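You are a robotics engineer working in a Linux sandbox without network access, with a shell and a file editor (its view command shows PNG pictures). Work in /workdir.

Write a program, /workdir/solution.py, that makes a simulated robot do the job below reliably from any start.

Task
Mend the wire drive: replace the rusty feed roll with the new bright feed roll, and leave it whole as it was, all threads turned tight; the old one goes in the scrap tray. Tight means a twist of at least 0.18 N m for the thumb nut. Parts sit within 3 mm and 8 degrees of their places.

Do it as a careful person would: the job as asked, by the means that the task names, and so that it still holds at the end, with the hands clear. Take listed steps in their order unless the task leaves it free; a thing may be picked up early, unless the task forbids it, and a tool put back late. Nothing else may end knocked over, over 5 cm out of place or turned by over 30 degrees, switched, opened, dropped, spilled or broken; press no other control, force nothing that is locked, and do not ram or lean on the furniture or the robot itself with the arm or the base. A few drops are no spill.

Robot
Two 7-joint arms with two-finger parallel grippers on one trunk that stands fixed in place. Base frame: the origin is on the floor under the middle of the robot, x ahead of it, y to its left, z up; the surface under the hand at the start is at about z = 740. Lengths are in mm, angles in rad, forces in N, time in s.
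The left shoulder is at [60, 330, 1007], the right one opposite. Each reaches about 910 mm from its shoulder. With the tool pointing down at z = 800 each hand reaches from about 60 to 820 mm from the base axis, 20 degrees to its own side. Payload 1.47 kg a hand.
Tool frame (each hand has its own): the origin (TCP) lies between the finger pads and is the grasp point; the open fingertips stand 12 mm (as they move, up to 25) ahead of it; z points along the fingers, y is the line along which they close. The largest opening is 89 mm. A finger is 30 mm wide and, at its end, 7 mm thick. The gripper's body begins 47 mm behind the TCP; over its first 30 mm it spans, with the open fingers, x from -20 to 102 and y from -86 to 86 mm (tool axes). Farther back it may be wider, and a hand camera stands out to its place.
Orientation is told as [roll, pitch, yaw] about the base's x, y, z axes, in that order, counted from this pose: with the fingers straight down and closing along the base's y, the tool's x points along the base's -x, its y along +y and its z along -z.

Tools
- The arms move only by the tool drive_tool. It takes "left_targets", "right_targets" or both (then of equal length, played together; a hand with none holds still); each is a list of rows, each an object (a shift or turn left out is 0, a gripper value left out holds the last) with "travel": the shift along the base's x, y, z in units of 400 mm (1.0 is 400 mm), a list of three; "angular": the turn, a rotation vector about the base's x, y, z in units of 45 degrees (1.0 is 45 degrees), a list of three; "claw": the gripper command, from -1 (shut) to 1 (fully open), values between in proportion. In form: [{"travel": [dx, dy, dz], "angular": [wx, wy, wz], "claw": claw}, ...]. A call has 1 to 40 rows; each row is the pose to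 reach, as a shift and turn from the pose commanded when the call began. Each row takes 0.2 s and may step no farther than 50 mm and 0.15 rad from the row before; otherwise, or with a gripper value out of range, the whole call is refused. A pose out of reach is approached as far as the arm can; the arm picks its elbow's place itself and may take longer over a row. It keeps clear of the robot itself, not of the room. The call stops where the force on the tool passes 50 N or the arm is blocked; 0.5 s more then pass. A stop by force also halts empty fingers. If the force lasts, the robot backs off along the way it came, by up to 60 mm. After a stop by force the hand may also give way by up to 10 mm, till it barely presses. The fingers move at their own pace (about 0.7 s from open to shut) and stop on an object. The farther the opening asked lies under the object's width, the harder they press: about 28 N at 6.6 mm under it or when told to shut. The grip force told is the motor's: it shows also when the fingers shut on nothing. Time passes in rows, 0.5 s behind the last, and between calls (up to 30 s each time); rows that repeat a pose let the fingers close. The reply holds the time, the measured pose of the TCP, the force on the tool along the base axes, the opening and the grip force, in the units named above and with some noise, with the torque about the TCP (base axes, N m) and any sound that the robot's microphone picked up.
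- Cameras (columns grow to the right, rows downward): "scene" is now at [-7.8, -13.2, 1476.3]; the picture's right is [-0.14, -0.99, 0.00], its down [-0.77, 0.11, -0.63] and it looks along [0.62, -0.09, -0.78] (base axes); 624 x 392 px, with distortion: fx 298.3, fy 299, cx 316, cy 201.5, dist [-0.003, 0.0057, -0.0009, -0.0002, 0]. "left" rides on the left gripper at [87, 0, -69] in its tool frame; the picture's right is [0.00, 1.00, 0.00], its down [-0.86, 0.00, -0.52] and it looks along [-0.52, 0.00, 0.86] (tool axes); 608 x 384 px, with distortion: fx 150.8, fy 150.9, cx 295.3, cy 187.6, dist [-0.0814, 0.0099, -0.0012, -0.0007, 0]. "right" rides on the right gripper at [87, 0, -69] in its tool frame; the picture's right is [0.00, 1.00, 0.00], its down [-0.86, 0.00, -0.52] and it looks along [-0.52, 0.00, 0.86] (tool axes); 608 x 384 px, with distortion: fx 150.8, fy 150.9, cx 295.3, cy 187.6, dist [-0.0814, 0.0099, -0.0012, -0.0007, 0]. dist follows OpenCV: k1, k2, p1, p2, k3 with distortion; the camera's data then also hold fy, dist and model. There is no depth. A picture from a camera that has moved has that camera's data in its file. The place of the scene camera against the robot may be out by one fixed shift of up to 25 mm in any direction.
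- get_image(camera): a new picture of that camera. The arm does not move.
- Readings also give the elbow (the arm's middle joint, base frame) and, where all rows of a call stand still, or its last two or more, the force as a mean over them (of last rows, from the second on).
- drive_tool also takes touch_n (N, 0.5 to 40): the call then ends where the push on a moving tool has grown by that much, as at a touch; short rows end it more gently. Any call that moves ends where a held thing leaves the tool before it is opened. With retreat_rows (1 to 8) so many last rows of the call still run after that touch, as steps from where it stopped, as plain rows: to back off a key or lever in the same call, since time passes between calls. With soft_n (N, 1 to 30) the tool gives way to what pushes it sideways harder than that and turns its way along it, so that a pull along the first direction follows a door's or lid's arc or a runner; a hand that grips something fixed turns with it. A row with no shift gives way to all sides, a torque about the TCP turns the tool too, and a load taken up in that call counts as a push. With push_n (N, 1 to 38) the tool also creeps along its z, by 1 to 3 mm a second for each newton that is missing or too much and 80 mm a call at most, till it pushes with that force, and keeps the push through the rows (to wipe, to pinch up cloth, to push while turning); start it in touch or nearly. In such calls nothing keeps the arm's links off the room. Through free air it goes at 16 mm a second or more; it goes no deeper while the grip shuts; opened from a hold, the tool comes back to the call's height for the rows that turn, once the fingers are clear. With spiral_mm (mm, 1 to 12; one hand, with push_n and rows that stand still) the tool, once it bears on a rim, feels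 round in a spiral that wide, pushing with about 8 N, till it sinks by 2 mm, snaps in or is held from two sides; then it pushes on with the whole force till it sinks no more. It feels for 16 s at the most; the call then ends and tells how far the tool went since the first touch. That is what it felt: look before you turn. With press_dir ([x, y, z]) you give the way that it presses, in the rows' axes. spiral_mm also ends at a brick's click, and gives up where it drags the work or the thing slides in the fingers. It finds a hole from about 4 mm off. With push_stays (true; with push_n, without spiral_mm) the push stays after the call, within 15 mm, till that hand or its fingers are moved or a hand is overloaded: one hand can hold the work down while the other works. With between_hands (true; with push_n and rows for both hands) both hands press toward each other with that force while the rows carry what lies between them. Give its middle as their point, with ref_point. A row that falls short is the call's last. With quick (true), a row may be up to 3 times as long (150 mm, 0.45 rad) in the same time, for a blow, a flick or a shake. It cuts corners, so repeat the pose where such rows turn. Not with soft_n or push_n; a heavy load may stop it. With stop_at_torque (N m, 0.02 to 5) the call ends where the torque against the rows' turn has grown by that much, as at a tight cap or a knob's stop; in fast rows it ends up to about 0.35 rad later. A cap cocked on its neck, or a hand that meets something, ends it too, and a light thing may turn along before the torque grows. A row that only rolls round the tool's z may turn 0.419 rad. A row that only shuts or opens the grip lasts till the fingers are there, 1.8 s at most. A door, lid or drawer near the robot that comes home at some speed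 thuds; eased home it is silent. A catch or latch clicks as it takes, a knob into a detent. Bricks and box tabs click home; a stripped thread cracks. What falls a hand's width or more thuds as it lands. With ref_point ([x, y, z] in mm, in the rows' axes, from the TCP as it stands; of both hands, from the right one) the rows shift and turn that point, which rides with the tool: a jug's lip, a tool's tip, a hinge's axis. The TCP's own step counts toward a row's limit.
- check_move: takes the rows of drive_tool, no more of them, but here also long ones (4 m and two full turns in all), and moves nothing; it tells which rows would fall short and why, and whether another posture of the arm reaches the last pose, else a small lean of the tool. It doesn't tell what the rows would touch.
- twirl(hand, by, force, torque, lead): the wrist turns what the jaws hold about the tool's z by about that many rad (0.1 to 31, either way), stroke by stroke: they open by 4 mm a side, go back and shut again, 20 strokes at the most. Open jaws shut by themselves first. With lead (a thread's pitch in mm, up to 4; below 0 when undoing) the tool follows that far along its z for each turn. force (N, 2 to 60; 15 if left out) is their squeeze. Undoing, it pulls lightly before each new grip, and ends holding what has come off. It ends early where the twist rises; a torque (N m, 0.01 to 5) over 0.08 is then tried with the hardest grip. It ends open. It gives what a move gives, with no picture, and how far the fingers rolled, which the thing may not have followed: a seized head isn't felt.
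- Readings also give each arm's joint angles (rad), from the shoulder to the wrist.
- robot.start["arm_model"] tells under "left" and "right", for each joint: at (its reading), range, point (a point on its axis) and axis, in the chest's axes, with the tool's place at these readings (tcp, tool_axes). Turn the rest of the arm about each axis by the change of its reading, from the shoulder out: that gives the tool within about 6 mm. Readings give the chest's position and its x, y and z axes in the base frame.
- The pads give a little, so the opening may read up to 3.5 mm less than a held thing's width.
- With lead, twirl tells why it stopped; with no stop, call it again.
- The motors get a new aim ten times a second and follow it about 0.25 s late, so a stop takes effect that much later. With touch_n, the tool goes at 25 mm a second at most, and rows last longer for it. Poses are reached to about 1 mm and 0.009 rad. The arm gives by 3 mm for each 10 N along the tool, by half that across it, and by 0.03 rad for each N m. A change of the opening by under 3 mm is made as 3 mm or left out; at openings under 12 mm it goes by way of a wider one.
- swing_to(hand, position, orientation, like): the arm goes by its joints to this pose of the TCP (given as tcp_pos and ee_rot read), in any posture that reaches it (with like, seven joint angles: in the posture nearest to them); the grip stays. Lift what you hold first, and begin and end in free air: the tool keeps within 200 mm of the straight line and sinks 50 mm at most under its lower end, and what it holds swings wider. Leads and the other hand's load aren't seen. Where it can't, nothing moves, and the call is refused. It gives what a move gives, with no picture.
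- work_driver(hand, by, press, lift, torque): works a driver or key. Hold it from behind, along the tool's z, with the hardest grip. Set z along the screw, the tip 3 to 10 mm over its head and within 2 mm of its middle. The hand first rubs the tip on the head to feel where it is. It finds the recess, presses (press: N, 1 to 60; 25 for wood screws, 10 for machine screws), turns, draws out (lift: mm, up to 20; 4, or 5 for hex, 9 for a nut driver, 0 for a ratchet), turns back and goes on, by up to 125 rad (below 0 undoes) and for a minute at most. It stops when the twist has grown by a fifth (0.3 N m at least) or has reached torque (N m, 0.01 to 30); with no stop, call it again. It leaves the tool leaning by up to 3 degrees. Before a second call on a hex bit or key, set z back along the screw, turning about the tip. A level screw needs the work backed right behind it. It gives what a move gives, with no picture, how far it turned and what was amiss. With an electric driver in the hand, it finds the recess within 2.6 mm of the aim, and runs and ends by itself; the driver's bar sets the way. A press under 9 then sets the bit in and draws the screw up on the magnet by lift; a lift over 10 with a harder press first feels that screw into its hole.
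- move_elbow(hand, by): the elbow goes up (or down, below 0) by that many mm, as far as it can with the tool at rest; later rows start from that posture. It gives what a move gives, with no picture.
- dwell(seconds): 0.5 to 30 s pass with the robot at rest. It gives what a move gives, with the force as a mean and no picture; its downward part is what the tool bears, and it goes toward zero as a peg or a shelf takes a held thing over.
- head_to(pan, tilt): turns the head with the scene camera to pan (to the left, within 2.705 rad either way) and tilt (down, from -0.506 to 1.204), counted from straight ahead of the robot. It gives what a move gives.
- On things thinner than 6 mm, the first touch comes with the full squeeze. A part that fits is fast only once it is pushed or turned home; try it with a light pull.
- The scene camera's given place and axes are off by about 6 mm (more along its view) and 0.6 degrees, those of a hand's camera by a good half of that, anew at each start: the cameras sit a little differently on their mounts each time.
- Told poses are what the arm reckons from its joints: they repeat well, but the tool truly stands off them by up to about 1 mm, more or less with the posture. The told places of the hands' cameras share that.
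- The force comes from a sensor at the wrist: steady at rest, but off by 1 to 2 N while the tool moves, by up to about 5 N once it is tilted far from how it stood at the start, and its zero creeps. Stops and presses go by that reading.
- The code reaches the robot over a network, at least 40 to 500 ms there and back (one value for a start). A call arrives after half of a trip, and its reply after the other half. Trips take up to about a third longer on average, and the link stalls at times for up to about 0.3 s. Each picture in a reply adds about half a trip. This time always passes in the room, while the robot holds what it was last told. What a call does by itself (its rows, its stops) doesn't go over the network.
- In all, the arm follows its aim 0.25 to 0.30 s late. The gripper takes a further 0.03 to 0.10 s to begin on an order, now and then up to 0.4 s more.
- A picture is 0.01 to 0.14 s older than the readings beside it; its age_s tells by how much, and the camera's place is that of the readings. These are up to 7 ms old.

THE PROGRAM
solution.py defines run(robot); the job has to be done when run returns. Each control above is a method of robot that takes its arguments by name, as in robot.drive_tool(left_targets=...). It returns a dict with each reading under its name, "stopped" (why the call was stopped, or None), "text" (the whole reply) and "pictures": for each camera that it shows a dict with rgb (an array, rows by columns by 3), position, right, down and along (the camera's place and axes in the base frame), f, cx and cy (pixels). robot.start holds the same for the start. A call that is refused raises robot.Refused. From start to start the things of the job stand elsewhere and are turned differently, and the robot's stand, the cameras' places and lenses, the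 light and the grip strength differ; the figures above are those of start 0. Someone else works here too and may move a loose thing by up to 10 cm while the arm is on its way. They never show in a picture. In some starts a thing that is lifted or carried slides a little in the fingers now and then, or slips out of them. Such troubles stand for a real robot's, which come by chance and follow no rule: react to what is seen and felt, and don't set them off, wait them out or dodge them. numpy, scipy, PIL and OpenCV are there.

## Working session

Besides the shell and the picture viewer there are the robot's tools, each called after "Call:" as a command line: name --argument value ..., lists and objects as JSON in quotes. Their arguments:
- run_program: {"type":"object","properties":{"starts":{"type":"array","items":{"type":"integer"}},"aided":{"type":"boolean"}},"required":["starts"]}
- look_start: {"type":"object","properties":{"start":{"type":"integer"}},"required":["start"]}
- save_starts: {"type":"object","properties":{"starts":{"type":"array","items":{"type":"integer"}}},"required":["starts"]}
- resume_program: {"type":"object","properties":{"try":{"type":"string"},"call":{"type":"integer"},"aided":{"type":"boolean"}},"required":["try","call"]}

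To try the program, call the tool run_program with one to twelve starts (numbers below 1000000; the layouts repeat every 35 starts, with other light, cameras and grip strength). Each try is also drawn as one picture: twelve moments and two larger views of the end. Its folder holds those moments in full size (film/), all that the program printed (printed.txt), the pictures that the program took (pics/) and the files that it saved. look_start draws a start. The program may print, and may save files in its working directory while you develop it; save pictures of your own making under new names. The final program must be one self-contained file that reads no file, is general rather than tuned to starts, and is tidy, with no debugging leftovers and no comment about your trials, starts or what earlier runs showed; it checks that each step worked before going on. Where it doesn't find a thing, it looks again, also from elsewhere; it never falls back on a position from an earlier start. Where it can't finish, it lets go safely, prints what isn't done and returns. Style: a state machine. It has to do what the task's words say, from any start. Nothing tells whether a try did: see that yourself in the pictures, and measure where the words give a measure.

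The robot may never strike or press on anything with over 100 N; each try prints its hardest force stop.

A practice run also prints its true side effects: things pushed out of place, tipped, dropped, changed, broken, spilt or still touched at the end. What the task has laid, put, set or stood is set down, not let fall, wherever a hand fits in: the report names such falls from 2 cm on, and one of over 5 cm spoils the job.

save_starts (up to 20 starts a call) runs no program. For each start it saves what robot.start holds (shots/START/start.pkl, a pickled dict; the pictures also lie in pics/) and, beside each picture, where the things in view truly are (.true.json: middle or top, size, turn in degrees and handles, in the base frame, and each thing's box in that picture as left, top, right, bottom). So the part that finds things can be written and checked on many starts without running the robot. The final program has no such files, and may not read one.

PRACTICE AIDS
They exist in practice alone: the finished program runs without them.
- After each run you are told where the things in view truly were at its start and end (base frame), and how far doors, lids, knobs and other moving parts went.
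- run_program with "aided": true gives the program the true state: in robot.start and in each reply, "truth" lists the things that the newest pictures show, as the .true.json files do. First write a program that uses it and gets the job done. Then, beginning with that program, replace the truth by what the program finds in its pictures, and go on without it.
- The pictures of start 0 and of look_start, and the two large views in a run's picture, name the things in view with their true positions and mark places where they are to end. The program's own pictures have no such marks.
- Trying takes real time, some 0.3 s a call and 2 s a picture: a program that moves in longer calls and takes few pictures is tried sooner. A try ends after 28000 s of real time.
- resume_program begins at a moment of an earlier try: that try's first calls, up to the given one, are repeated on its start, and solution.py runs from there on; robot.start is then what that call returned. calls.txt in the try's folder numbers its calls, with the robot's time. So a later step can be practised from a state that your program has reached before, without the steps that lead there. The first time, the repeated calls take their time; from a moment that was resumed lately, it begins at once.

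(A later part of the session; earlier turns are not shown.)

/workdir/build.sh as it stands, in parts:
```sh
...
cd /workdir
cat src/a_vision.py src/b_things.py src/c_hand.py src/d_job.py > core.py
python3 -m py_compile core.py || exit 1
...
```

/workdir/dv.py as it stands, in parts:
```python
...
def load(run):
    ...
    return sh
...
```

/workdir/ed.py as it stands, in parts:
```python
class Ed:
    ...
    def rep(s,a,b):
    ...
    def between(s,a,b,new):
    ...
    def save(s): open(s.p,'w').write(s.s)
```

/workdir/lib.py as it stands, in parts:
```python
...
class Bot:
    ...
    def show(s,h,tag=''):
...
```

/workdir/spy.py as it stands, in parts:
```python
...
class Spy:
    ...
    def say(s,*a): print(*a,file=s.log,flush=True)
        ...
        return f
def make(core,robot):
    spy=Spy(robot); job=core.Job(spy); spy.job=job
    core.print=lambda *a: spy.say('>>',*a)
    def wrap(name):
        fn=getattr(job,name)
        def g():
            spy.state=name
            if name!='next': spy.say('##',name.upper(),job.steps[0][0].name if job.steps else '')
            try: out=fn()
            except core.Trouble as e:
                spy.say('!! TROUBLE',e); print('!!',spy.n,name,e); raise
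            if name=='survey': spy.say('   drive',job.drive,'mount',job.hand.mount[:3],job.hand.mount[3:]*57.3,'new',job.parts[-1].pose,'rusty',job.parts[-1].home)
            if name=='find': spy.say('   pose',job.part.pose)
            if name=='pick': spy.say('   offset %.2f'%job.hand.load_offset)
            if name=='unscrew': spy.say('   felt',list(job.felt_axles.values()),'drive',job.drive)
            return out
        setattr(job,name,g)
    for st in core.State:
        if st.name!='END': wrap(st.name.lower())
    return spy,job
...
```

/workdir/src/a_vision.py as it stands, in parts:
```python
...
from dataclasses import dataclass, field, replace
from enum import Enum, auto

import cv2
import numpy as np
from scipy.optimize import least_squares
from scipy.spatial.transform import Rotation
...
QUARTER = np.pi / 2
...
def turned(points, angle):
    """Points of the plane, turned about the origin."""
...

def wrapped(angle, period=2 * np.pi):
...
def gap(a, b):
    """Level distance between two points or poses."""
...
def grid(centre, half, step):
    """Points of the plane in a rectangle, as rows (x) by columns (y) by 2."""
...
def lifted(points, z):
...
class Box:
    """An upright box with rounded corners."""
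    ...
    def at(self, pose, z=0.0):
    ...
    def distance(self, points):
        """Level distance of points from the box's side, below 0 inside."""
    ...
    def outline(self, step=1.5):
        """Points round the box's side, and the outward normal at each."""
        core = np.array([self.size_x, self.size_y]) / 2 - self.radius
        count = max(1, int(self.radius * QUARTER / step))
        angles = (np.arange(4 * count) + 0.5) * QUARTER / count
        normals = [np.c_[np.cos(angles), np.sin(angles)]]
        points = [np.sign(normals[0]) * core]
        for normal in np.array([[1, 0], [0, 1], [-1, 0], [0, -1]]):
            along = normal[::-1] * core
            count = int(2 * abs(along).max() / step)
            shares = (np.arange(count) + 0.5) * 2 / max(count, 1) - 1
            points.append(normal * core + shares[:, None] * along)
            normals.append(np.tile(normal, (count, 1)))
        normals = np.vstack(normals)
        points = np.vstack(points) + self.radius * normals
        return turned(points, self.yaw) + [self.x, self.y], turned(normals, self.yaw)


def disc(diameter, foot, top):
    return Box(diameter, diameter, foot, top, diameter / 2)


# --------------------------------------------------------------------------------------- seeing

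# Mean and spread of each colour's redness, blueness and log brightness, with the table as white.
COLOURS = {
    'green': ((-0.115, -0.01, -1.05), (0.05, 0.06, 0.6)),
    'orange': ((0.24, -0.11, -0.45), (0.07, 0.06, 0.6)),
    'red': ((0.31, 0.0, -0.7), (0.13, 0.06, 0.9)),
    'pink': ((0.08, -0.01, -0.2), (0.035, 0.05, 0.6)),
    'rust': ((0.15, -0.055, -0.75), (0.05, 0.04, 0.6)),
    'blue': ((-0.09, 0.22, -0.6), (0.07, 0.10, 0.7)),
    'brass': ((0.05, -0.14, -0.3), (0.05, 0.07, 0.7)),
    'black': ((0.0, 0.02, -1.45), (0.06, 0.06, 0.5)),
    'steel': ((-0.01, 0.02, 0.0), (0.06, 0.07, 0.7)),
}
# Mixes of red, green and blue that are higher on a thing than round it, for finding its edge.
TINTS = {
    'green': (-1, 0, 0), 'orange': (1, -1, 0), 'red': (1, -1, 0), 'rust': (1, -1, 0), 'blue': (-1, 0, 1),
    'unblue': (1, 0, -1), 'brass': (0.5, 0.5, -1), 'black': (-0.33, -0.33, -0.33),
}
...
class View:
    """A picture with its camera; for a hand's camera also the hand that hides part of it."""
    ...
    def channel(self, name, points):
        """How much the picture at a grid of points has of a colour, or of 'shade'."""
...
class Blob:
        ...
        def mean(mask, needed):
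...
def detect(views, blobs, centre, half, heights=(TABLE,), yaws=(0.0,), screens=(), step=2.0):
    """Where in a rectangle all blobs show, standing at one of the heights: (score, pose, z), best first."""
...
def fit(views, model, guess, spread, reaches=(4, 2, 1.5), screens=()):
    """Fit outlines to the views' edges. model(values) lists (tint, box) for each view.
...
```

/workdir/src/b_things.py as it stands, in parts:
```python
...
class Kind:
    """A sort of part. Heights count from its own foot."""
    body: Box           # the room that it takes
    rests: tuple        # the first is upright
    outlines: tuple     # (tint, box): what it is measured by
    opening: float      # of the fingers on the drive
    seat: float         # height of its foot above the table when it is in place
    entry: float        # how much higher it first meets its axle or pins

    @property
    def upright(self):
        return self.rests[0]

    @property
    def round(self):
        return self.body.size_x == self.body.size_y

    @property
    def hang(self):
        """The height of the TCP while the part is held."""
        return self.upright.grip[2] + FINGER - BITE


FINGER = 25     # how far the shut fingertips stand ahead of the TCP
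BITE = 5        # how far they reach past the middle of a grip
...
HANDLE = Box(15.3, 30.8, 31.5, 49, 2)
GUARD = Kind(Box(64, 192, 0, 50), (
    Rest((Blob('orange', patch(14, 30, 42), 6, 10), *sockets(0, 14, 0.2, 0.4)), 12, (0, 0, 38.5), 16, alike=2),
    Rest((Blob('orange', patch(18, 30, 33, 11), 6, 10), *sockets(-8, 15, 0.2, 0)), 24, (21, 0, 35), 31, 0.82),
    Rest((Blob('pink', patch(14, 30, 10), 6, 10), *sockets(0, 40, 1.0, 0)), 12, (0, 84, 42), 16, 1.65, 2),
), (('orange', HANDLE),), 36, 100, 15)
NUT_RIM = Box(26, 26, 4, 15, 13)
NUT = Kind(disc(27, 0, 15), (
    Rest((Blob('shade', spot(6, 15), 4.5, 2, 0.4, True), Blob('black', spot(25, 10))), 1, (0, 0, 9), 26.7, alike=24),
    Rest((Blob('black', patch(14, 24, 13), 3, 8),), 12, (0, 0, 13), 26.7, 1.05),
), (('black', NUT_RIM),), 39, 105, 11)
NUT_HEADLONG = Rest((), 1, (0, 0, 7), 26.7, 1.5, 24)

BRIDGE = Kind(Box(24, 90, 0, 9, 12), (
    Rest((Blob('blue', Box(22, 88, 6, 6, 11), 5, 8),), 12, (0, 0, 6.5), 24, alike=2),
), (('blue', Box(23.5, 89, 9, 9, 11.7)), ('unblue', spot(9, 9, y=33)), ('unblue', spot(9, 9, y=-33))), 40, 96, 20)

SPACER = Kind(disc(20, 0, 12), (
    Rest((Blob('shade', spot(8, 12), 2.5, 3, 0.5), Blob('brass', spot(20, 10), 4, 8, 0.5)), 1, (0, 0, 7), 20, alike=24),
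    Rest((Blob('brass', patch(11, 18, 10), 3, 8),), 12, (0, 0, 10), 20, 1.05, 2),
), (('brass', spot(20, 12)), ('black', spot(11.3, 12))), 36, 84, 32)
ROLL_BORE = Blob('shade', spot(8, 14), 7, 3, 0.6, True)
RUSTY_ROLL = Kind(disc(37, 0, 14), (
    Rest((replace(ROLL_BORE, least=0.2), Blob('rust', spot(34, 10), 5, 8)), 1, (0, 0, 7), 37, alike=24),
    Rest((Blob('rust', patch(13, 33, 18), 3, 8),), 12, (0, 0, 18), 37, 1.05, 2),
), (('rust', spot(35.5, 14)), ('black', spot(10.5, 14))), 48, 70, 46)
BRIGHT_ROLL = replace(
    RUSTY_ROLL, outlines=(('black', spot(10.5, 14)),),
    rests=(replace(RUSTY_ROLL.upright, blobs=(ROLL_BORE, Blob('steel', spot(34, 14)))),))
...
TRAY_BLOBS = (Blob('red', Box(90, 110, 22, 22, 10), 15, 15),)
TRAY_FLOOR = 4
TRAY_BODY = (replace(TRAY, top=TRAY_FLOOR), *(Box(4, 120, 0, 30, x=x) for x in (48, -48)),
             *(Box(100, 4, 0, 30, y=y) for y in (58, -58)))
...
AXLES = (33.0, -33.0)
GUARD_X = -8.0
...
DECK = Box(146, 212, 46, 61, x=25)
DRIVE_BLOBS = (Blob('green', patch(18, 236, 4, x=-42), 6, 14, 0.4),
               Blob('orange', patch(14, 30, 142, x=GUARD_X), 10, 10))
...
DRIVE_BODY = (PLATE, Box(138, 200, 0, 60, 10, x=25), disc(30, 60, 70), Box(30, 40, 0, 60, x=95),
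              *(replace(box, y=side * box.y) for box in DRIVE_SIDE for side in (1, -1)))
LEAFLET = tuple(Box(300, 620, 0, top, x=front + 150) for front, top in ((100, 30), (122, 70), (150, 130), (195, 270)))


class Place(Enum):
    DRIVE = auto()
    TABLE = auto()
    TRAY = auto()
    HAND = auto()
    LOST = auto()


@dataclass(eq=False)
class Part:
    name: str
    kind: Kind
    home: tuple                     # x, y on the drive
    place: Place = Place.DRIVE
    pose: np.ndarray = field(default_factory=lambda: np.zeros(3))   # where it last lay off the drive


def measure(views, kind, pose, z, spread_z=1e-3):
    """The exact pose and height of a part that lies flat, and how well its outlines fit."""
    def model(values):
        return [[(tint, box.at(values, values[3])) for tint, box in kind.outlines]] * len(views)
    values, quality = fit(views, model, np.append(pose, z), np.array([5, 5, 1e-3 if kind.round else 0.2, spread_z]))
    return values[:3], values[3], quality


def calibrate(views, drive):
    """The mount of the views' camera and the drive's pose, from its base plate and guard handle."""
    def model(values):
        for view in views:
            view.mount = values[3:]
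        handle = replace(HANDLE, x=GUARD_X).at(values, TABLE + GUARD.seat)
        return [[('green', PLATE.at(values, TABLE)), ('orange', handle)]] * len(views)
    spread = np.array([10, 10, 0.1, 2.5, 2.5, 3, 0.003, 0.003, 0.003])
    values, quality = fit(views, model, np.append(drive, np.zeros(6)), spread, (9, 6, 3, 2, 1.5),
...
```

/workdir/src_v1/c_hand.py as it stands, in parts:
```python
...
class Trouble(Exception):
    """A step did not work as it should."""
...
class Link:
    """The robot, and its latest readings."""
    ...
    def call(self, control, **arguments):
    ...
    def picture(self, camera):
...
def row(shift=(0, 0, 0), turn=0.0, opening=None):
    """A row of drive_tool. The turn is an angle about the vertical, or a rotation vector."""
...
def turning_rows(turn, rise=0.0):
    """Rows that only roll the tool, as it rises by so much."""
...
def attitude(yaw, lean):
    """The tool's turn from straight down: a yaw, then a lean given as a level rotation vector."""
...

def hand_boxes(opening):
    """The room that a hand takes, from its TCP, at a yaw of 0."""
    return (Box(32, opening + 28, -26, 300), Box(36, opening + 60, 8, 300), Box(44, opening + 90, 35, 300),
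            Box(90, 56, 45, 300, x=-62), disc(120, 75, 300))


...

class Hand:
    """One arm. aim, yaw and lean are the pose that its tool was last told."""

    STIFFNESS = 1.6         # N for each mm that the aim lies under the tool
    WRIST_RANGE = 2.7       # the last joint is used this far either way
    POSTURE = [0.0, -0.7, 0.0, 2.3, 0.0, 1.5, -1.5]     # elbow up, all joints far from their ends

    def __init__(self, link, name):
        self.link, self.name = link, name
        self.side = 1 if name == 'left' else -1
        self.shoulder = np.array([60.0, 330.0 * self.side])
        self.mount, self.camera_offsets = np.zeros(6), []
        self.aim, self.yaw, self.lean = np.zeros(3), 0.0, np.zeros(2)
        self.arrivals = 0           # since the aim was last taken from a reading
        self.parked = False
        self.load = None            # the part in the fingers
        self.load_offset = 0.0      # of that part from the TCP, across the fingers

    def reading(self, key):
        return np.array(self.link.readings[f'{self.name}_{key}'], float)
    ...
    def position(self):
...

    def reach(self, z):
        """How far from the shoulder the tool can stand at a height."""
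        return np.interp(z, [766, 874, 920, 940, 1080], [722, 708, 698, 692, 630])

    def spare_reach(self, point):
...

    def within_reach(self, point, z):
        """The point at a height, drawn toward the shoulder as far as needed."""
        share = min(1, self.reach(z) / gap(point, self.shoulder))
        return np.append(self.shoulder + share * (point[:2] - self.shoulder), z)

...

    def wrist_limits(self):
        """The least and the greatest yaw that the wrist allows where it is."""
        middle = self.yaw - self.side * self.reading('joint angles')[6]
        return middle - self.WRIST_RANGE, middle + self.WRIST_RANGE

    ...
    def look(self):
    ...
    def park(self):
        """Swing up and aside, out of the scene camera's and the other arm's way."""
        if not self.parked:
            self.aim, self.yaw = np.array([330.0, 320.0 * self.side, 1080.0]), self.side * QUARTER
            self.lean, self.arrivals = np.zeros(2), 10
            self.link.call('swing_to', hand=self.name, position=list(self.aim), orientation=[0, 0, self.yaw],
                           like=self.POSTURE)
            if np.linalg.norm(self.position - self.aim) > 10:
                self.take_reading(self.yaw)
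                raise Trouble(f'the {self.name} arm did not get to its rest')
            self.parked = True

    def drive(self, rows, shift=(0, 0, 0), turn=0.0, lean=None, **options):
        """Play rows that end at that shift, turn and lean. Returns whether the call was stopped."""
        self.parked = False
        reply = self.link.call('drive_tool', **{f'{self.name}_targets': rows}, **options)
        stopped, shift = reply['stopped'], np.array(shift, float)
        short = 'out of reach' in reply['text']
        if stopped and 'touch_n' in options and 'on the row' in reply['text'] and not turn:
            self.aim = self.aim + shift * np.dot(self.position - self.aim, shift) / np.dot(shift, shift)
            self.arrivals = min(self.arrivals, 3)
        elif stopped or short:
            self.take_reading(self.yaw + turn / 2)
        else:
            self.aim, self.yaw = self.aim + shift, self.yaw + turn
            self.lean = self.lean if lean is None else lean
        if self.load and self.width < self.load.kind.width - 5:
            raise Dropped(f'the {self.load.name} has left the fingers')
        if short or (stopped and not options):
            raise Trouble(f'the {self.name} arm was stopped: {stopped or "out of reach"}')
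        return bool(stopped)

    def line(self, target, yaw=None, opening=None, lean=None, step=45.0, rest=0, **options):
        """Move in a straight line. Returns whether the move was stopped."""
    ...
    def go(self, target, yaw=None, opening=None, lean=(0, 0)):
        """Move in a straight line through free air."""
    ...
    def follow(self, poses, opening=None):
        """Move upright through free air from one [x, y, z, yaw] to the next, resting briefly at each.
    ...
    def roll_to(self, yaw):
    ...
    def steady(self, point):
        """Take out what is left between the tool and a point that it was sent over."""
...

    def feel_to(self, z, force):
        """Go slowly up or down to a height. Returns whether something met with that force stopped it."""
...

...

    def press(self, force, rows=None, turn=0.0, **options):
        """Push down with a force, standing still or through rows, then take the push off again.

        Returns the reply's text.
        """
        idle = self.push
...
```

View /workdir/v/a.png

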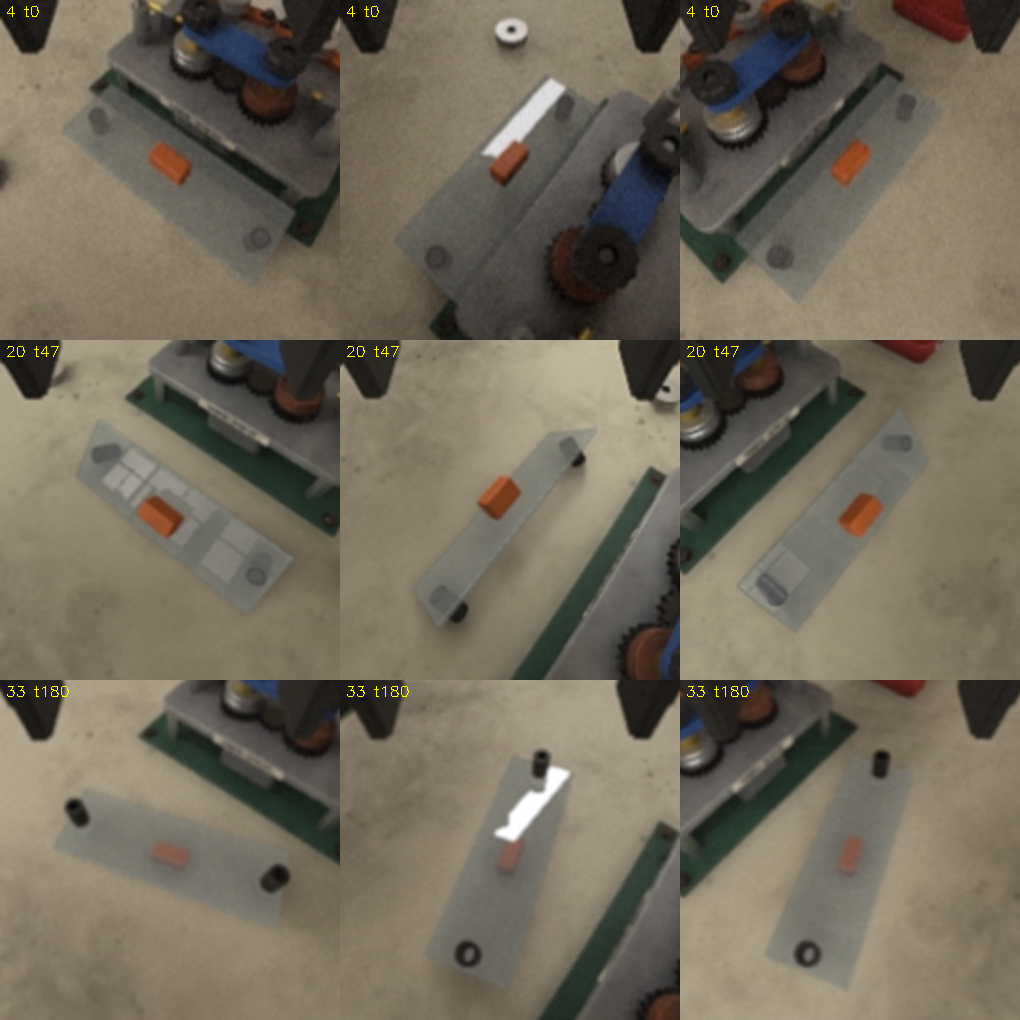

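```bash
cd /workdir && cat > e1.py <<'E'
from ed import Ed
e=Ed('a_vision.py')
e.rep('''from enum import Enum, auto

import cv2''','''from enum import Enum, auto
from functools import lru_cache
from itertools import product

import cv2''')
e.rep('''        return turned(points, self.yaw) + [self.x, self.y], turned(normals, self.yaw)

''','''        return turned(points, self.yaw) + [self.x, self.y], turned(normals, self.yaw)

    def hull(self):
        """Points on the box's underside, and on its side for 100 mm up."""
        rim = self.outline(6)[0]
        floor = grid((self.x, self.y), [np.hypot(self.size_x, self.size_y) / 2] * 2, 8).reshape(-1, 2)
        return np.vstack([lifted(floor[self.distance(floor) < 0], self.foot),
                          *(lifted(rim, min(self.foot + rise, self.top)) for rise in (0, 15, 35, 65, 100))])

''')
e.rep('''    return Box(diameter, diameter, foot, top, diameter / 2)

''','''    return Box(diameter, diameter, foot, top, diameter / 2)


def clearance(points, obstacles):
    """The least distance from points to obstacles; passing over one counts for a little more."""
    return min(np.maximum(box.distance(points), points[:, 2] - box.top + 3).min() for box in obstacles)


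def passing_height(boxes, start, end, obstacles, margin=12):
    """The least height at which boxes pass over all obstacles on the way from one pose to another."""
    poses = np.linspace(start, end, 2 + int(gap(start, end) / 15 + abs(end[2] - start[2]) / 0.15))
    height = -np.inf
    for box in boxes:
        points = box.outline(8)[0]
        swept = np.vstack([turned(points, yaw) + (x, y) for x, y, yaw in poses])
        for obstacle in obstacles:
            if obstacle.top - box.foot + margin > height and obstacle.distance(swept).min() < margin:
                height = obstacle.top - box.foot + margin
    return height

''')
e.save()

e=Ed('b_things.py')
e.rep('''    body: Box           # the room that it takes
''','''    body: tuple         # boxes for the room that it takes, the widest first
''')
e.rep('''        return self.body.size_x == self.body.size_y
''','''        return self.body[0].size_x == self.body[0].size_y

    @property
    def length(self):
        return self.body[0].size_y

    @property
    def height(self):
        return self.body[-1].top
''')
e.rep("GUARD = Kind(Box(64, 192, 0, 50), (","GUARD = Kind((Box(64, 192, 0, 32), HANDLE), (")
e.rep("NUT = Kind(disc(27, 0, 15), (","NUT = Kind((disc(27, 0, 15),), (")
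e.rep("BRIDGE = Kind(Box(24, 90, 0, 9, 12), (","BRIDGE = Kind((Box(24, 90, 0, 9, 12),), (")
e.rep("SPACER = Kind(disc(20, 0, 12), (","SPACER = Kind((disc(20, 0, 12),), (")
e.rep("RUSTY_ROLL = Kind(disc(37, 0, 14), (","RUSTY_ROLL = Kind((disc(37, 0, 14),), (")
e.rep("LEAFLET = tuple(","TABLE_TOP = Box(800, 1300, -40, 0)\nLEAFLET = tuple(")
e.between("class Place(Enum):","def measure(",'''class Place(Enum):
    DRIVE = auto()      # on its axle or pins
    FITTED = auto()     # put back there, and checked
    TABLE = auto()      # upright, with room for the fingers
    TRAY = auto()
    HAND = auto()
    ASTRAY = auto()     # seen lying in some other way
    LOST = auto()


@dataclass(frozen=True)
class Sighting:
    score: float
    rest: Rest
    pose: np.ndarray
    z: float


@dataclass(eq=False)
class Part:
    name: str
    kind: Kind
    home: tuple                     # x, y on the drive
    place: Place = Place.DRIVE
    pose: np.ndarray = field(default_factory=lambda: np.zeros(3))   # where it last was off the drive
    seen: Sighting = None           # while it is astray
    misses: list = field(default_factory=list)      # where it was reached for in vain since it last moved

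    def missed_at(self, pose):
        return sum(gap(pose, miss) < 12 for miss in self.misses)


''')
e.save()

e=Ed('c_hand.py')
e.between("def hand_boxes(opening):","class Hand:",'''def pitched(yaw, pitch):
    """The lean that pitches the tool about the line along which it closes, its camera upward."""
    return turned([0, pitch], yaw)


def hand_boxes(opening):
    """The room that a hand takes, from its TCP, at a yaw of 0."""
    return (Box(30, opening + 15, -FINGER, -8), Box(32, opening + 28, -8, 8), Box(36, opening + 60, 8, 35),
            Box(44, opening + 90, 35, 80), Box(90, 56, 45, 100, x=-62), disc(120, 75, 300))


@lru_cache
def hand_hull(opening):
    return np.vstack([box.hull() for box in hand_boxes(opening)])


def hand_points(opening, tcp, yaw, pitch=0.0):
    return attitude(yaw, pitched(yaw, pitch)).apply(hand_hull(opening)) + tcp


''')
e.rep('''        self.shoulder = np.array([60.0, 330.0 * self.side])
''','''        self.shoulder = np.array([60.0, 330.0 * self.side])
        self.berth = np.array([330.0, 320.0 * self.side, 1080.0])
''')
e.rep('''        self.load = None            # the part in the fingers
        self.load_offset = 0.0      # of that part from the TCP, across the fingers
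''','''        self.load = None                # the part in the fingers
        self.load_offset = np.zeros(2)  # of its middle from the TCP, at a yaw of 0
        self.askew = False              # whether it is held in some other way than upright
''')
e.rep('''    @property
    def width(self):''','''    @property
    def axis(self):
        """The way that the fingers were told to point."""
        return attitude(self.yaw, self.lean).apply([0, 0, -1])

    @property
    def width(self):''')
e.rep('''    def reach(self, z):''','''    @property
    def load_box(self):
        """The room that the held part takes, from the TCP, at a yaw of 0."""
        kind = self.load.kind
        if self.askew:
            return disc(kind.length + 20 + 2 * np.linalg.norm(self.load_offset), -FINGER - kind.height - 12, 0)
        return kind.body[0].at([0, 0, QUARTER], -kind.hang)

    def reach(self, z):''')
e.between("    def within_reach(","    def wrist_limits(",'''    def serves(self, point):
        """Whether the hand gets to a point with ease, and clear of the other one at its berth."""
        return self.spare_reach(point) > 20 and gap(point, self.berth * [1, -1, 1]) > 250

    def within_reach(self, point, z):
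        """The point at a height, drawn toward the shoulder as far as needed."""
        share = min(1, self.reach(z) / gap(point, self.shoulder))
        return np.append(self.shoulder + share * (point[:2] - self.shoulder), z)

    def middle_yaw(self, point):
        """The yaw in the middle of the wrist's range over a point."""
        return np.arctan2(point[1] - self.shoulder[1], point[0] - self.shoulder[0]) + self.side * np.pi

    def can_turn_to(self, yaw, point):
        return abs(yaw - self.middle_yaw(point)) < self.WRIST_RANGE + 0.2

''')
e.rep("self.aim, self.yaw = np.array([330.0, 320.0 * self.side, 1080.0]), self.side * QUARTER","self.aim, self.yaw = self.berth, self.side * QUARTER")
e.rep("if self.load and self.width < self.load.kind.width - 5:","if self.load and self.width < (5 if self.askew else self.load.kind.upright.width - 5):")
e.between("    def feel_to(","    def press(",'''    def feel(self, target, force):
        """Go slowly to a point. Returns whether something met with that force stopped it."""
        return np.linalg.norm(target - self.aim) > 0.5 and self.line(target, step=4, touch_n=force)

    def feel_to(self, z, force):
        return self.feel(np.append(self.aim[:2], z), force)

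    def grip(self, opening):
        self.drive([row(opening=opening)])

    def grasp(self, part, askew=False):
        opening = self.width
        self.grip(0)
        width = self.width
        if not (7 < width < opening - 2 if askew else abs(width - part.kind.upright.width) < 3):
            self.grip(opening)
            raise Trouble(f'the fingers shut to {width} mm on the {part.name}')
        self.load, self.askew, part.place = part, askew, Place.HAND

    def release(self, place):
        part, self.load = self.load, None
        part.place = place
        self.grip(self.width + 13 if self.askew else part.kind.opening)

''')
e.save()
E
python3 e1.py && cat > src/d_job.py <<'E'


# -------------------------------------------------------------------------------------- the job

PITCH = 1.25 / (2 * np.pi)      # of the nuts' thread, for each rad
THREAD = 38                     # rad from a nut's first turn until it is tight
TIGHT = 0.30                    # N m aimed at
TIGHT_ENOUGH = 0.22             # N m: what the task asks, and the sensor's noise
LOOK_HEIGHT = 55                # above the grasp, for the last look at a part
PORCH = -105                    # x in front of the drive where parts are raised and lowered
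STEEPEST = 1.05                 # pitch at which the hand still clears the table
TRIES = 10                      # troubles put up with for each part


class State(Enum):
    LOCATE = auto()
    SURVEY = auto()
    NEXT = auto()
    UNSCREW = auto()
    TAKE_OFF = auto()
    LAY = auto()
    SCRAP = auto()
    FIND = auto()
    PICK = auto()
    SEAT = auto()
    SCREW = auto()
    SNAP = auto()
    RECOVER = auto()
    SEARCH = auto()
    RESCUE = auto()
    SET_DOWN = auto()
    GIVE_UP = auto()
    FINISH = auto()
    END = auto()


class Job:
    """The state machine. Each state is the method of its name, which returns the next state."""

    def __init__(self, robot):
        self.link = Link(robot)
        self.hands = [Hand(self.link, 'left'), Hand(self.link, 'right')]
        self.worker = self.hand = self.hands[0]     # the hand that works on the drive, and the one in use
        self.drive = self.tray = None               # their poses
        self.guard = Part('finger guard', GUARD, (GUARD_X, 0))
        self.nuts = [Part(f'{side} thumb nut', NUT, (0, y)) for side, y in zip(('left', 'right'), AXLES)]
        self.parts = [self.guard, *self.nuts]
        self.steps = None                           # (part, where it has to go) still to do, once surveyed
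        self.righting = (0.0, 0.0)                  # pitch and sideways lean for setting down a part held askew
        self.bad_spots = []
        self.felt_axles = {}
        self.troubles = Counter()                   # for each part

    def run(self):
        state = State.LOCATE
        while state is not State.END:
            try:
                state = getattr(self, state.name.lower())()
            except Trouble as trouble:
                print(f'{state.name}: {trouble}')
                self.troubles[self.part] += 1
                if isinstance(trouble, Dropped):
                    self.lose(self.hand.load)
                    self.hand.load = None
                state = State.RECOVER if self.tries < TRIES else State.GIVE_UP if self.tries < TRIES + 3 else State.END
        self.report()

    def report(self):
        if self.steps is None:
            print('Not done: the drive was not made out, and nothing was touched.')
        for part, goal in self.steps or ():
            print(f'Not done: {part.name}, {goal.name.lower()}.')

    # Where things are.

    @property
    def part(self):
        return self.steps[0][0] if self.steps else None

    @property
    def goal(self):
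        return self.steps[0][1]

    @property
    def tries(self):
        return self.troubles[self.part]

    def home(self, part):
        """The pose of a part's place on the drive."""
        return np.append(self.drive[:2] + turned(part.home, self.drive[2]), self.drive[2])

    def lose(self, part):
        """Note that a part is somewhere under the fingers."""
        hand = self.hand
        middle = (hand.position + FINGER * hand.axis)[:2] + turned(hand.load_offset, hand.yaw)
        part.place, part.pose, part.misses = Place.LOST, np.append(middle, hand.yaw - np.pi), []

    def obstacles(self, but=None):
        """All that stands on the table in front of the leaflet."""
        boxes = [box.at(self.drive, TABLE) for box in DRIVE_BODY] + [box.at(self.tray, TABLE) for box in TRAY_BODY]
        for part in self.parts:
            if part is not but and part.place in (Place.DRIVE, Place.FITTED):
                boxes += [box.at(self.home(part), TABLE + part.kind.seat) for box in part.kind.body]
            elif part is not but and part.place is Place.TABLE:
                boxes += [box.at(part.pose, TABLE) for box in part.kind.body]
        return boxes

    def surroundings(self, but=None):
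        return self.obstacles(but) + [box.at(self.drive, TABLE) for box in LEAFLET]

    def sightings(self, views, part, centre, half, anyhow=False):
        """Where the views show a part upright on the table, or lying anyhow on anything; best first."""
        others, table = self.surroundings(but=part), TABLE_TOP.at(self.drive, TABLE)
        rests, areas = part.kind.rests[:None if anyhow else 1], [(centre, (half, half), (TABLE,))]
        if anyhow:
            areas = [(centre, (half, half), TABLE + np.array([0, 6])), *self.ledges(part, centre, half)]

        def borne(pose, z):
            """Whether something is right under it, and it is not inside anything."""
            near = [(box.distance(pose), box.top - z) for box in (table, *others)]
            return (any(away < 10 + part.kind.length / 8 and abs(rise) < 9 for away, rise in near)
                    and not any(away < 2 and rise > 9 for away, rise in near))
        found = []
        for rest, (middle, extent, heights) in product(rests, areas):
            yaws = part.pose[2] + (np.arange(rest.yaws) - rest.yaws // 2) * np.pi / 12
            found += [Sighting(score * 0.6 ** part.missed_at(pose), rest, pose, z) for score, pose, z in
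                      detect(views, rest.blobs, middle, extent, heights, yaws, others, 4 if part is self.guard else 2)
                      if borne(pose, z)]
        return sorted(found, key=lambda sighting: -sighting.score)

    def ledges(self, part, centre, half):
        """The parts of a square where something could lie above the table: (middle, extent, heights)."""
        tops = [(self.drive + [25, 0, 0], (85, 115), np.arange(60, 118, 7))]
        if part is not self.guard and self.guard.place is Place.TABLE:
            tops.append((self.guard.pose, (100, 100), np.array([GUARD.body[0].top])))
        for middle, extent, heights in tops:
            low = np.maximum(middle[:2] - extent, np.subtract(centre[:2], half))
            high = np.minimum(middle[:2] + extent, np.add(centre[:2], half))
            if (low < high).all():
                yield (low + high) / 2, (high - low) / 2, TABLE + heights

    def find_tray(self):
        """Measure the tray's pose from above. Returns how far it has been moved."""
        view = self.hand.look()
        trays = detect([view], TRAY_BLOBS, self.tray, (150, 150), yaws=np.arange(-3, 3) * np.pi / 6, step=3)
        if not trays or trays[0][0] < 0.7:
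            raise Trouble('the scrap tray is not where it was')
        pose = fit([view], lambda pose: [[('red', TRAY.at(pose, TABLE))]], trays[0][1],
                   np.array([10, 10, 0.3]), (8, 4, 2))[0]
        moved, self.tray = gap(pose, self.tray), pose
        return moved

    def settle_drive(self):
        """Correct the drive's pose by where its axles have been felt."""
        if len(self.felt_axles) == 2:
            left, right = (self.felt_axles[nut] for nut in self.nuts)
            self.drive = np.append((left + right) / 2, np.arctan2(right[0] - left[0], left[1] - right[1]))

    # Getting about.

    def route(self, start, point, z, yaw, opening):
        """Poses that lead the hand in use over all that is in its way to a point, and to a height if one is given.

        A load is kept low. The wrist turns at the end that is farther from the leaflet.
        """
        hand, here, there = self.hand, start[[0, 1, 3]], np.append(point[:2], yaw)
        if gap(here, there) < 15 and abs(yaw - start[3]) < 0.2 and not hand.lean.round(1).any():
            return [start, np.insert(there, 2, z or start[2])]
        boxes, cruise = hand_boxes(opening), TABLE + 85
        if hand.load:
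            boxes, cruise = (*boxes, hand.load_box), TABLE - hand.load_box.foot + 25
        on_the_way = np.clip(yaw - start[3], *np.array([-0.14, 0.14]) * (1 + gap(here, there) / 45))
        legs = [here, here, there, there]
        if here[0] < there[0]:
            legs[1] = np.append(here[:2], yaw - on_the_way)
        else:
            legs[2] = np.append(there[:2], here[2] + on_the_way)
        obstacles = self.obstacles()
        cruise = max(cruise, *(passing_height(boxes, a, b, obstacles) for a, b in zip(legs, legs[1:])))
        heights = [cruise] * 4 if hand.load else [max(cruise, start[2])] * 2 + [max(cruise, z)] * 2
        poses = [np.append(hand.within_reach(leg, height), leg[2]) for leg, height in zip(legs, heights)]
        return poses + [np.insert(there, 2, z or cruise)]

    def travel(self, point, z, yaw, opening=None):
        hand = self.hand
        hand.follow(self.route(hand.pose, point, z, yaw, max(hand.width, opening or 0)), opening)

    def bring(self, pose, z, yaw):
        """Take the held part's middle over a pose; it passes to and from the drive by its front."""
        hand, deck = self.hand, DECK.at(self.drive)
        point, poses = pose[:2] - turned(hand.load_offset, yaw), [hand.pose]
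        leaving, entering = deck.distance(hand.aim) < 0, deck.distance(point) < 0
        if leaving != entering:
            porch = self.drive[:2] + turned([PORCH, hand.load.home[1]], self.drive[2])
            poses = self.route(hand.pose, porch, None, hand.yaw if leaving else yaw, hand.width)
        hand.follow(poses + self.route(poses[-1], point, z, yaw, hand.width))

    def look_round(self, point, z):
        """Views of a point from four sides, from a height or from as near it as is safe."""
        self.use(self.hand_for(point, self.hand))
        hand, views = self.hand, []
        stand = hand.within_reach(np.clip(point[:2], [330, -np.inf], [self.drive[0], np.inf]), max(z, TABLE + 180))
        z = max(z, passing_height(hand_boxes(89), [*stand[:2], 0], [*stand[:2], 2 * np.pi], self.obstacles()))
        yaws = hand.middle_yaw(stand) + (np.arange(4) - 1.5) * QUARTER
        for yaw in yaws if hand.yaw < yaws.mean() else yaws[::-1]:
            self.travel(stand, z, yaw, 89)
            views.append(hand.look())
        return views

    def use(self, hand):
        """Change to a hand, or let the one in use unwind its shoulder if it needs to."""
        if hand is not self.hand or (hand.twisted and not hand.load):
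            self.withdraw()
            self.hand = hand

    def withdraw(self):
        """Take the hand in use clear of the work and park it."""
        hand = self.hand
        if not hand.parked:
            self.travel((420, 280 * hand.side), 960, hand.side * QUARTER)
            hand.park()

    def hand_for(self, point, wanted):
        """The wanted hand if it serves the point, else the one that reaches it best."""
        return wanted if wanted.serves(point) else max(self.hands, key=lambda hand: hand.spare_reach(point))

    def hand_for_goal(self):
        return self.hand_for(self.tray, self.worker) if self.goal is Place.TRAY else self.worker

    # Choosing grasps and spots.

    def opening_for(self, part):
        """The opening for taking a part from the table."""
        return part.kind.opening + 10

    def plan_pick(self, part):
        """The yaw at which the hand in use best takes an upright part from the table, and its room there."""
        hand, kind = self.hand, part.kind
        usual, tcp = hand.side * QUARTER, np.append(part.pose[:2], TABLE + kind.hang)
        if kind.round:
            yaws = usual + np.arange(-24, 25) * np.pi / 12
        else:
            yaws = usual + wrapped(part.pose[2], np.pi) + np.arange(-2, 3) * np.pi
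        obstacles = self.surroundings(but=part)
        rooms = {yaw: clearance(hand_points(self.opening_for(part), tcp, yaw), obstacles)
                 for yaw in yaws if hand.can_turn_to(yaw, tcp)}
        return max(rooms.items(), key=lambda entry: min(entry[1], 15) - 2 * abs(entry[0] - usual))

    def plan_rescue(self, part):
        """The best grasp on a part that lies astray: TCP, yaw, pitch, opening, and the turn that it can give."""
        hand, seen, rest = self.hand, part.seen, part.seen.rest
        obstacles = [box for box in self.surroundings(but=part) if box.distance(seen.pose) < 250]
        obstacles.append(TABLE_TOP.at(self.drive, TABLE))
        middle, grasps = hand.middle_yaw(seen.pose), []
        pitches = {0.0, 0.3, -0.3, 0.6, -0.6, min(0.0, STEEPEST - rest.turn)}
        for repeat, about, pitch in product(range(rest.alike), (np.pi, 0), pitches):
            frame = seen.pose[2] + 2 * np.pi * repeat / rest.alike
            yaw = middle + wrapped(frame + about + QUARTER * (not rest.turn) - middle)
            turn = rest.turn if about and pitch + rest.turn < STEEPEST + 0.01 else 0
            outward = -pitch * np.cos(yaw - middle)         # how far the wrist leans away from the shoulder
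            if not hand.can_turn_to(yaw, seen.pose) or outward * 300 > max(hand.spare_reach(seen.pose), 10):
                continue
            grip = np.append(seen.pose[:2] + turned(rest.grip[:2], frame), seen.z + rest.grip[2])
            for shift, bite, slack in product((0, 8, -8), (BITE, 2), (16, 9)):
                tcp = grip + attitude(yaw, pitched(yaw, pitch)).apply([shift, 0, FINGER - bite])
                cost = (2 * (turn < rest.turn) + abs(pitch) + 0.1 * abs(yaw - middle)
                        + 0.05 * abs(shift) + 0.2 * (BITE - bite) + 0.1 * (16 - slack))
                grasps.append((cost, tcp, yaw, pitch, rest.width + slack, turn))
        best, merit = None, -6
        for cost, tcp, yaw, pitch, opening, turn in sorted(grasps, key=lambda grasp: grasp[0]):
            if 4 - cost <= merit:
                break
            room = min(clearance(hand_points(opening, tcp, yaw, pitch), obstacles), 4)
            if room - cost > merit:
                best, merit = (tcp, yaw, pitch, opening, turn), room - cost
        if best is None:
            raise Trouble(f'the fingers have no room at the {part.name}')
        return best

    def free_spot(self, part, hands, points, margin=55):
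        """The nearest pose on the table that these hands serve, with room for a part and for points round it."""
        lane = Box(100, 110, 0, 5, 30, x=PORCH).at(self.drive, TABLE)
        obstacles = self.surroundings(but=part) + self.bad_spots + [lane]
        spots = self.drive[:2] + turned(grid((-170, 0), (180, 380), 15).reshape(-1, 2), self.drive[2])
        rim = lifted(turned(part.kind.body[0].outline(15)[0], self.drive[2]), TABLE)

        def effort(spot):
            cramp = sum(max(hand.spare_reach(spot) - 280, 0) for hand in hands)
            return gap(spot, self.hand.aim) + 4 * cramp
        for spot in sorted(spots, key=effort):
            if (all(hand.serves(spot) and 30 < hand.spare_reach(spot) < 430 for hand in hands)
                    and clearance(rim + [*spot, 0], obstacles) > margin
                    and clearance(points + [*spot, 0], obstacles) > 15):
                return np.append(spot, self.drive[2])
        if margin > 25:
            return self.free_spot(part, hands, points, margin - 15)
        raise Trouble(f'there is no free spot for the {part.name}')

    # Working on the drive.

    def over_part(self, part):
        """Lower the open hand round a part that is on the drive."""
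        hand, kind, home = self.hand, part.kind, self.home(part)
        z = TABLE + kind.seat + kind.hang
        self.travel(home, TABLE + max(kind.seat + kind.height, 116) + 34, home[2] + hand.side * QUARTER, kind.opening)
        hand.steady(home)
        hand.load_offset = np.zeros(2)
        if hand.feel_to(z, 6) and hand.position[2] > z + 2:
            raise Trouble(f'the fingers met something above the {part.name}')

    def lift_off(self, part):
        hand, kind = self.hand, part.kind
        if hand.feel_to(TABLE + kind.seat + kind.hang + kind.entry + 6, 15):
            hand.feel_to(TABLE + kind.seat + kind.hang, 4)
            hand.release(Place.DRIVE)
            raise Trouble(f'the {part.name} does not come off')
        return State.NEXT

    def holds(self):
        """Whether the held part resists a light pull."""
        hand = self.hand
        start, idle = hand.aim, hand.push
        hand.line(start + [0, 0, 3.5], rest=3)
        holds = idle - hand.push > 2.5 and hand.position[2] < start[2] + 2.5
        hand.line(start)
        return holds

    def regrip(self, yaw):
        """Open, turn the wrist to a yaw, and shut on the nut again."""
        hand, nut = self.hand, self.part
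        hand.release(Place.DRIVE)
        if hand.lean.any():
            hand.line(hand.aim, lean=np.zeros(2))
        hand.roll_to(yaw)
        hand.grasp(nut)

    def tighten(self):
        """Turn the held nut on in small steps while its twist grows. Returns the greatest twist."""
        hand, twists = self.hand, []
        self.regrip(np.mean(hand.wrist_limits()))
        idle = hand.reading('ft_torque')[2]
        while len(twists) < 14 and sum(twist >= TIGHT for twist in twists) < 2:
            hand.drive([row(turn=-0.08)], turn=-0.08)
            twists.append(hand.reading('ft_torque')[2] - idle)
        return max(twists)

    # The states of the job.

    def locate(self):
        """Find the drive and the tray roughly, with the scene camera."""
        self.link.call('dwell', seconds=0.5)
        for hand in self.hands:
            hand.park()
        self.drive = self.tray = None
        for aim in (None, (0, 0.85), (-0.4, 0.85), (0.4, 0.85), (0, 1.1)):
            if aim:
                self.link.call('head_to', pan=aim[0], tilt=aim[1])
            views = [View(self.link.picture('scene'))]
            drives = detect(views, DRIVE_BLOBS, (600, 0), (300, 450), yaws=np.arange(-5, 6) / 10, step=4)
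            trays = detect(views, TRAY_BLOBS, (550, 0), (330, 600), step=4)
            if drives and drives[0][0] > 0.8:
                self.drive = drives[0][1]
            if trays and trays[0][0] > 0.8:
                self.tray = trays[0][1]
            if self.drive is not None and self.tray is not None:
                self.worker = self.hand = max(self.hands, key=lambda hand: hand.spare_reach(self.drive))
                return State.SURVEY
        raise Trouble('the drive or the scrap tray is not to be seen')

    def survey(self):
        """Look at the drive from all sides: its exact pose, which roll is rusty, where the new one lies."""
        hand, side = self.hand, self.hand.side
        stand = self.drive[:2] + [(-15, 0), (-50, 40), (-50, -40)][self.tries % 3]
        self.travel(hand.within_reach(stand, TABLE + 200), TABLE + 200, self.drive[2] + 0.2 * side, 89)
        views = [hand.look()]
        drives = detect(views, DRIVE_BLOBS, self.drive, (90, 90), yaws=self.drive[2] + np.arange(-6, 7) / 25)
        if not drives or drives[0][0] < 0.8:
            raise Trouble('the hand camera does not see the drive')
        self.drive = drives[0][1]
        for quarters, x, y in ((0.1, -60, -40), (1, -8, 0), (2, -8, 0), (3, -8, 0)):
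            self.travel(self.drive[:2] + turned([x, y * side], self.drive[2]), TABLE + 190,
                        self.drive[2] + quarters * side * QUARTER)
            views.append(hand.look())
        self.drive, hand.mount, quality = calibrate(views, self.drive)
        if quality < 0.7 - 0.05 * self.tries:
            raise Trouble('the pictures of the drive do not agree')

        def rustiness(y):
            front = lifted(self.drive[:2] + turned(grid((-17, y), (1, 7), 1), self.drive[2]), TABLE + 77)
            return sum(view.channel('rust', front).mean() for view in views[:2])
        sound_y, rusty_y = sorted(AXLES, key=rustiness)
        if rustiness(rusty_y) < 0.1 + 2 * rustiness(sound_y):
            raise Trouble('neither roll looks rusty')
        cover = [self.guard, *self.nuts, Part('axle bridge', BRIDGE, (0, 0)), Part('spacer', SPACER, (0, rusty_y))]
        rusty = Part('rusty roll', RUSTY_ROLL, (0, rusty_y))
        new = Part('new roll', BRIGHT_ROLL, (0, rusty_y), Place.LOST, self.drive - [150, 0, 0])
        self.parts = [*cover, Part('sound roll', BRIGHT_ROLL, (0, sound_y)), Part('its spacer', SPACER, (0, sound_y)),
                      rusty, new]
        seen = self.sightings(views, new, new.pose, 400)
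        if seen and seen[0].score > 0.6:
            new.place, new.pose = Place.TABLE, seen[0].pose
        self.steps = ([(part, Place.TABLE) for part in [new, *cover]] + [(rusty, Place.TRAY)]
                      + [(part, Place.FITTED) for part in [new, *reversed(cover)]])
        return State.NEXT

    def next(self):
        """Decide what the first open step needs now."""
        part, goal = self.steps[0]
        if part.place is goal:
            print(f'Done: {part.name}, {goal.name.lower()}.')
            self.steps.pop(0)
            return State.NEXT if self.steps else State.FINISH
        if part.place is Place.DRIVE:
            return State.UNSCREW if part.kind is NUT else State.TAKE_OFF
        if part.place is not Place.HAND:
            return {Place.TABLE: State.FIND, Place.ASTRAY: State.RESCUE, Place.LOST: State.SEARCH}[part.place]
        if goal is Place.TABLE or self.hand is not self.hand_for_goal():
            return State.LAY
        return State.SCRAP if goal is Place.TRAY else State.SEAT

    def take_off(self):
        self.use(self.worker)
        self.over_part(self.part)
        self.hand.grasp(self.part)
        return self.lift_off(self.part)

    def unscrew(self):
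        """Centre on a nut by two grips at right angles, turn it until it is free, and lift it off."""
        self.use(self.worker)
        hand, nut = self.hand, self.part
        self.over_part(nut)
        hand.grasp(nut)
        if nut not in self.felt_axles:
            first, across = hand.position[:2], turned([0, 1], hand.yaw)
            self.regrip(hand.yaw + hand.side * QUARTER)
            self.felt_axles[nut] = hand.position[:2] + across * np.dot(first - hand.position[:2], across)
            self.settle_drive()
        hand.line(np.append(self.felt_axles[nut], hand.aim[2]))
        for _ in range(14):
            low, high = hand.wrist_limits()
            self.regrip(low)
            rise = (high - low) * PITCH
            rows = turning_rows(high - low, rise)
            hand.drive(rows + rows[-1:] * 2, (0, 0, rise), high - low)
            if not self.holds():
                return self.lift_off(nut)
        hand.release(Place.DRIVE)
        raise Trouble(f'the {nut.name} does not come loose')

    def lay(self):
        """Set the held part down on the table, within the reach of the hand that takes it next."""
        hand, part = self.hand, self.part
        kind, hands = part.kind, {hand, self.hand_for_goal()}
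        yaw, z = self.drive[2] + hand.side * QUARTER, TABLE + kind.hang
        if kind.round:
            yaw = np.clip(yaw, hand.yaw - 0.6, hand.yaw + 0.6)
        yaws = (yaw, *(self.drive[2] + user.side * QUARTER for user in hands))
        pose = self.free_spot(part, hands, np.vstack([hand_points(kind.opening, [0, 0, z], each) for each in yaws]))
        self.bring(pose, z + 25, yaw)
        if not hand.feel_to(z - 8, 3) or hand.position[2] > z + 8:
            self.bad_spots.append(disc(30, 0, 15).at(pose, TABLE))
            hand.askew, self.righting = True, (0.0, 0.0)
            raise Trouble(f'the {part.name} did not meet the table where it should')
        part.pose, part.misses = np.append(hand.position[:2] + turned(hand.load_offset, yaw), pose[2]), []
        hand.release(Place.TABLE)
        return State.NEXT

    def scrap(self):
        """Set the held roll down in the middle of the tray."""
        hand, roll = self.hand, self.part
        yaw, z = hand.side * QUARTER, TABLE + TRAY_FLOOR + roll.kind.hang
        self.bring(self.tray, TABLE + 160, yaw)
        if self.find_tray() > 20 or self.hand_for_goal() is not hand:
            return State.NEXT
        self.bring(self.tray, z + 35, yaw + wrapped(self.tray[2], QUARTER))
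        if not hand.feel_to(z - 8, 3) or hand.position[2] > z + 10:
            raise Trouble('the roll did not meet the floor of the tray')
        self.lose(roll)
        hand.release(Place.LOST)
        hand.go(np.append(hand.aim[:2], TABLE + 130))
        if self.find_tray() < 15:
            roll.place = Place.TRAY
        return State.NEXT

    def find(self):
        """Look at a part on the table from close above, following it if it has been moved."""
        part, kind = self.part, self.part.kind
        for _ in range(5):
            self.use(self.hand_for(part.pose, self.hand_for_goal()))
            yaw, room = self.plan_pick(part)
            z = TABLE + kind.hang + LOOK_HEIGHT
            if room < 3 or self.hand.spare_reach(part.pose) < 0:
                break
            self.travel(part.pose, z, yaw, self.opening_for(part))
            views = [self.hand.look()]
            seen = [sighting for sighting in self.sightings(views, part, part.pose, 130) if sighting.score > 0.5]
            if not seen:
                break
            pose = min(seen, key=lambda sighting: gap(sighting.pose, part.pose) - 100 * sighting.score).pose
            exact, _, quality = measure(views, kind, pose, TABLE)
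            pose = exact if quality > 0.45 else pose
            shift, turn = gap(pose, part.pose), 0 if kind.round else abs(pose[2] - part.pose[2])
            if shift > 1.5 or turn > 0.03:
                part.pose = pose
            if shift < 12 and turn < 0.12:
                return State.PICK
        part.place = Place.LOST
        raise Trouble(f'the {part.name} does not lie as it did')

    def pick(self):
        hand, part = self.hand, self.part
        kind, z = part.kind, TABLE + part.kind.hang
        yaw = hand.yaw if kind.round else hand.yaw + wrapped(part.pose[2] + QUARTER - hand.yaw, np.pi)
        self.travel(part.pose, TABLE + kind.height + 32, yaw)
        part.place = Place.LOST
        part.misses.append(part.pose)
        if hand.feel_to(z, 5) and hand.position[2] > z + 2:
            raise Trouble(f'the fingers met something above the {part.name}')
        hand.grasp(part)
        hand.load_offset = turned(part.pose[:2] - hand.position[:2], -yaw) * [1, 0]
        return State.NEXT

    def seat(self):
        """Lower the held part onto its axle or pins, feeling round where it bears on them."""
        hand, part = self.hand, self.part
        kind, home = part.kind, self.home(part)
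        z = TABLE + kind.seat + kind.hang
        self.bring(home, z + kind.entry + 10, home[2] + hand.side * QUARTER)
        if kind is NUT:
            z += 7.5
        hand.steady(home[:2] - turned(hand.load_offset, hand.yaw))
        for _ in range(3):
            hand.feel_to(z - 6, 4)
            if hand.position[2] < z + 2.2:
                break
            hand.press(7, spiral_mm=5)
        if hand.position[2] > z + 2.2:
            raise Trouble(f'the {part.name} does not go into place')
        if kind is NUT:
            return State.SCREW
        if kind is GUARD:
            return State.SNAP
        hand.release(Place.FITTED)
        return State.NEXT

    def screw(self):
        """Start the seated nut on its thread, run it down and tighten it."""
        hand, nut = self.hand, self.part
        for _ in range(3):
            low, high = hand.wrist_limits()
            total = hand.yaw - low
            hand.press(4, turning_rows(-total), -total)
            if self.holds():
                break
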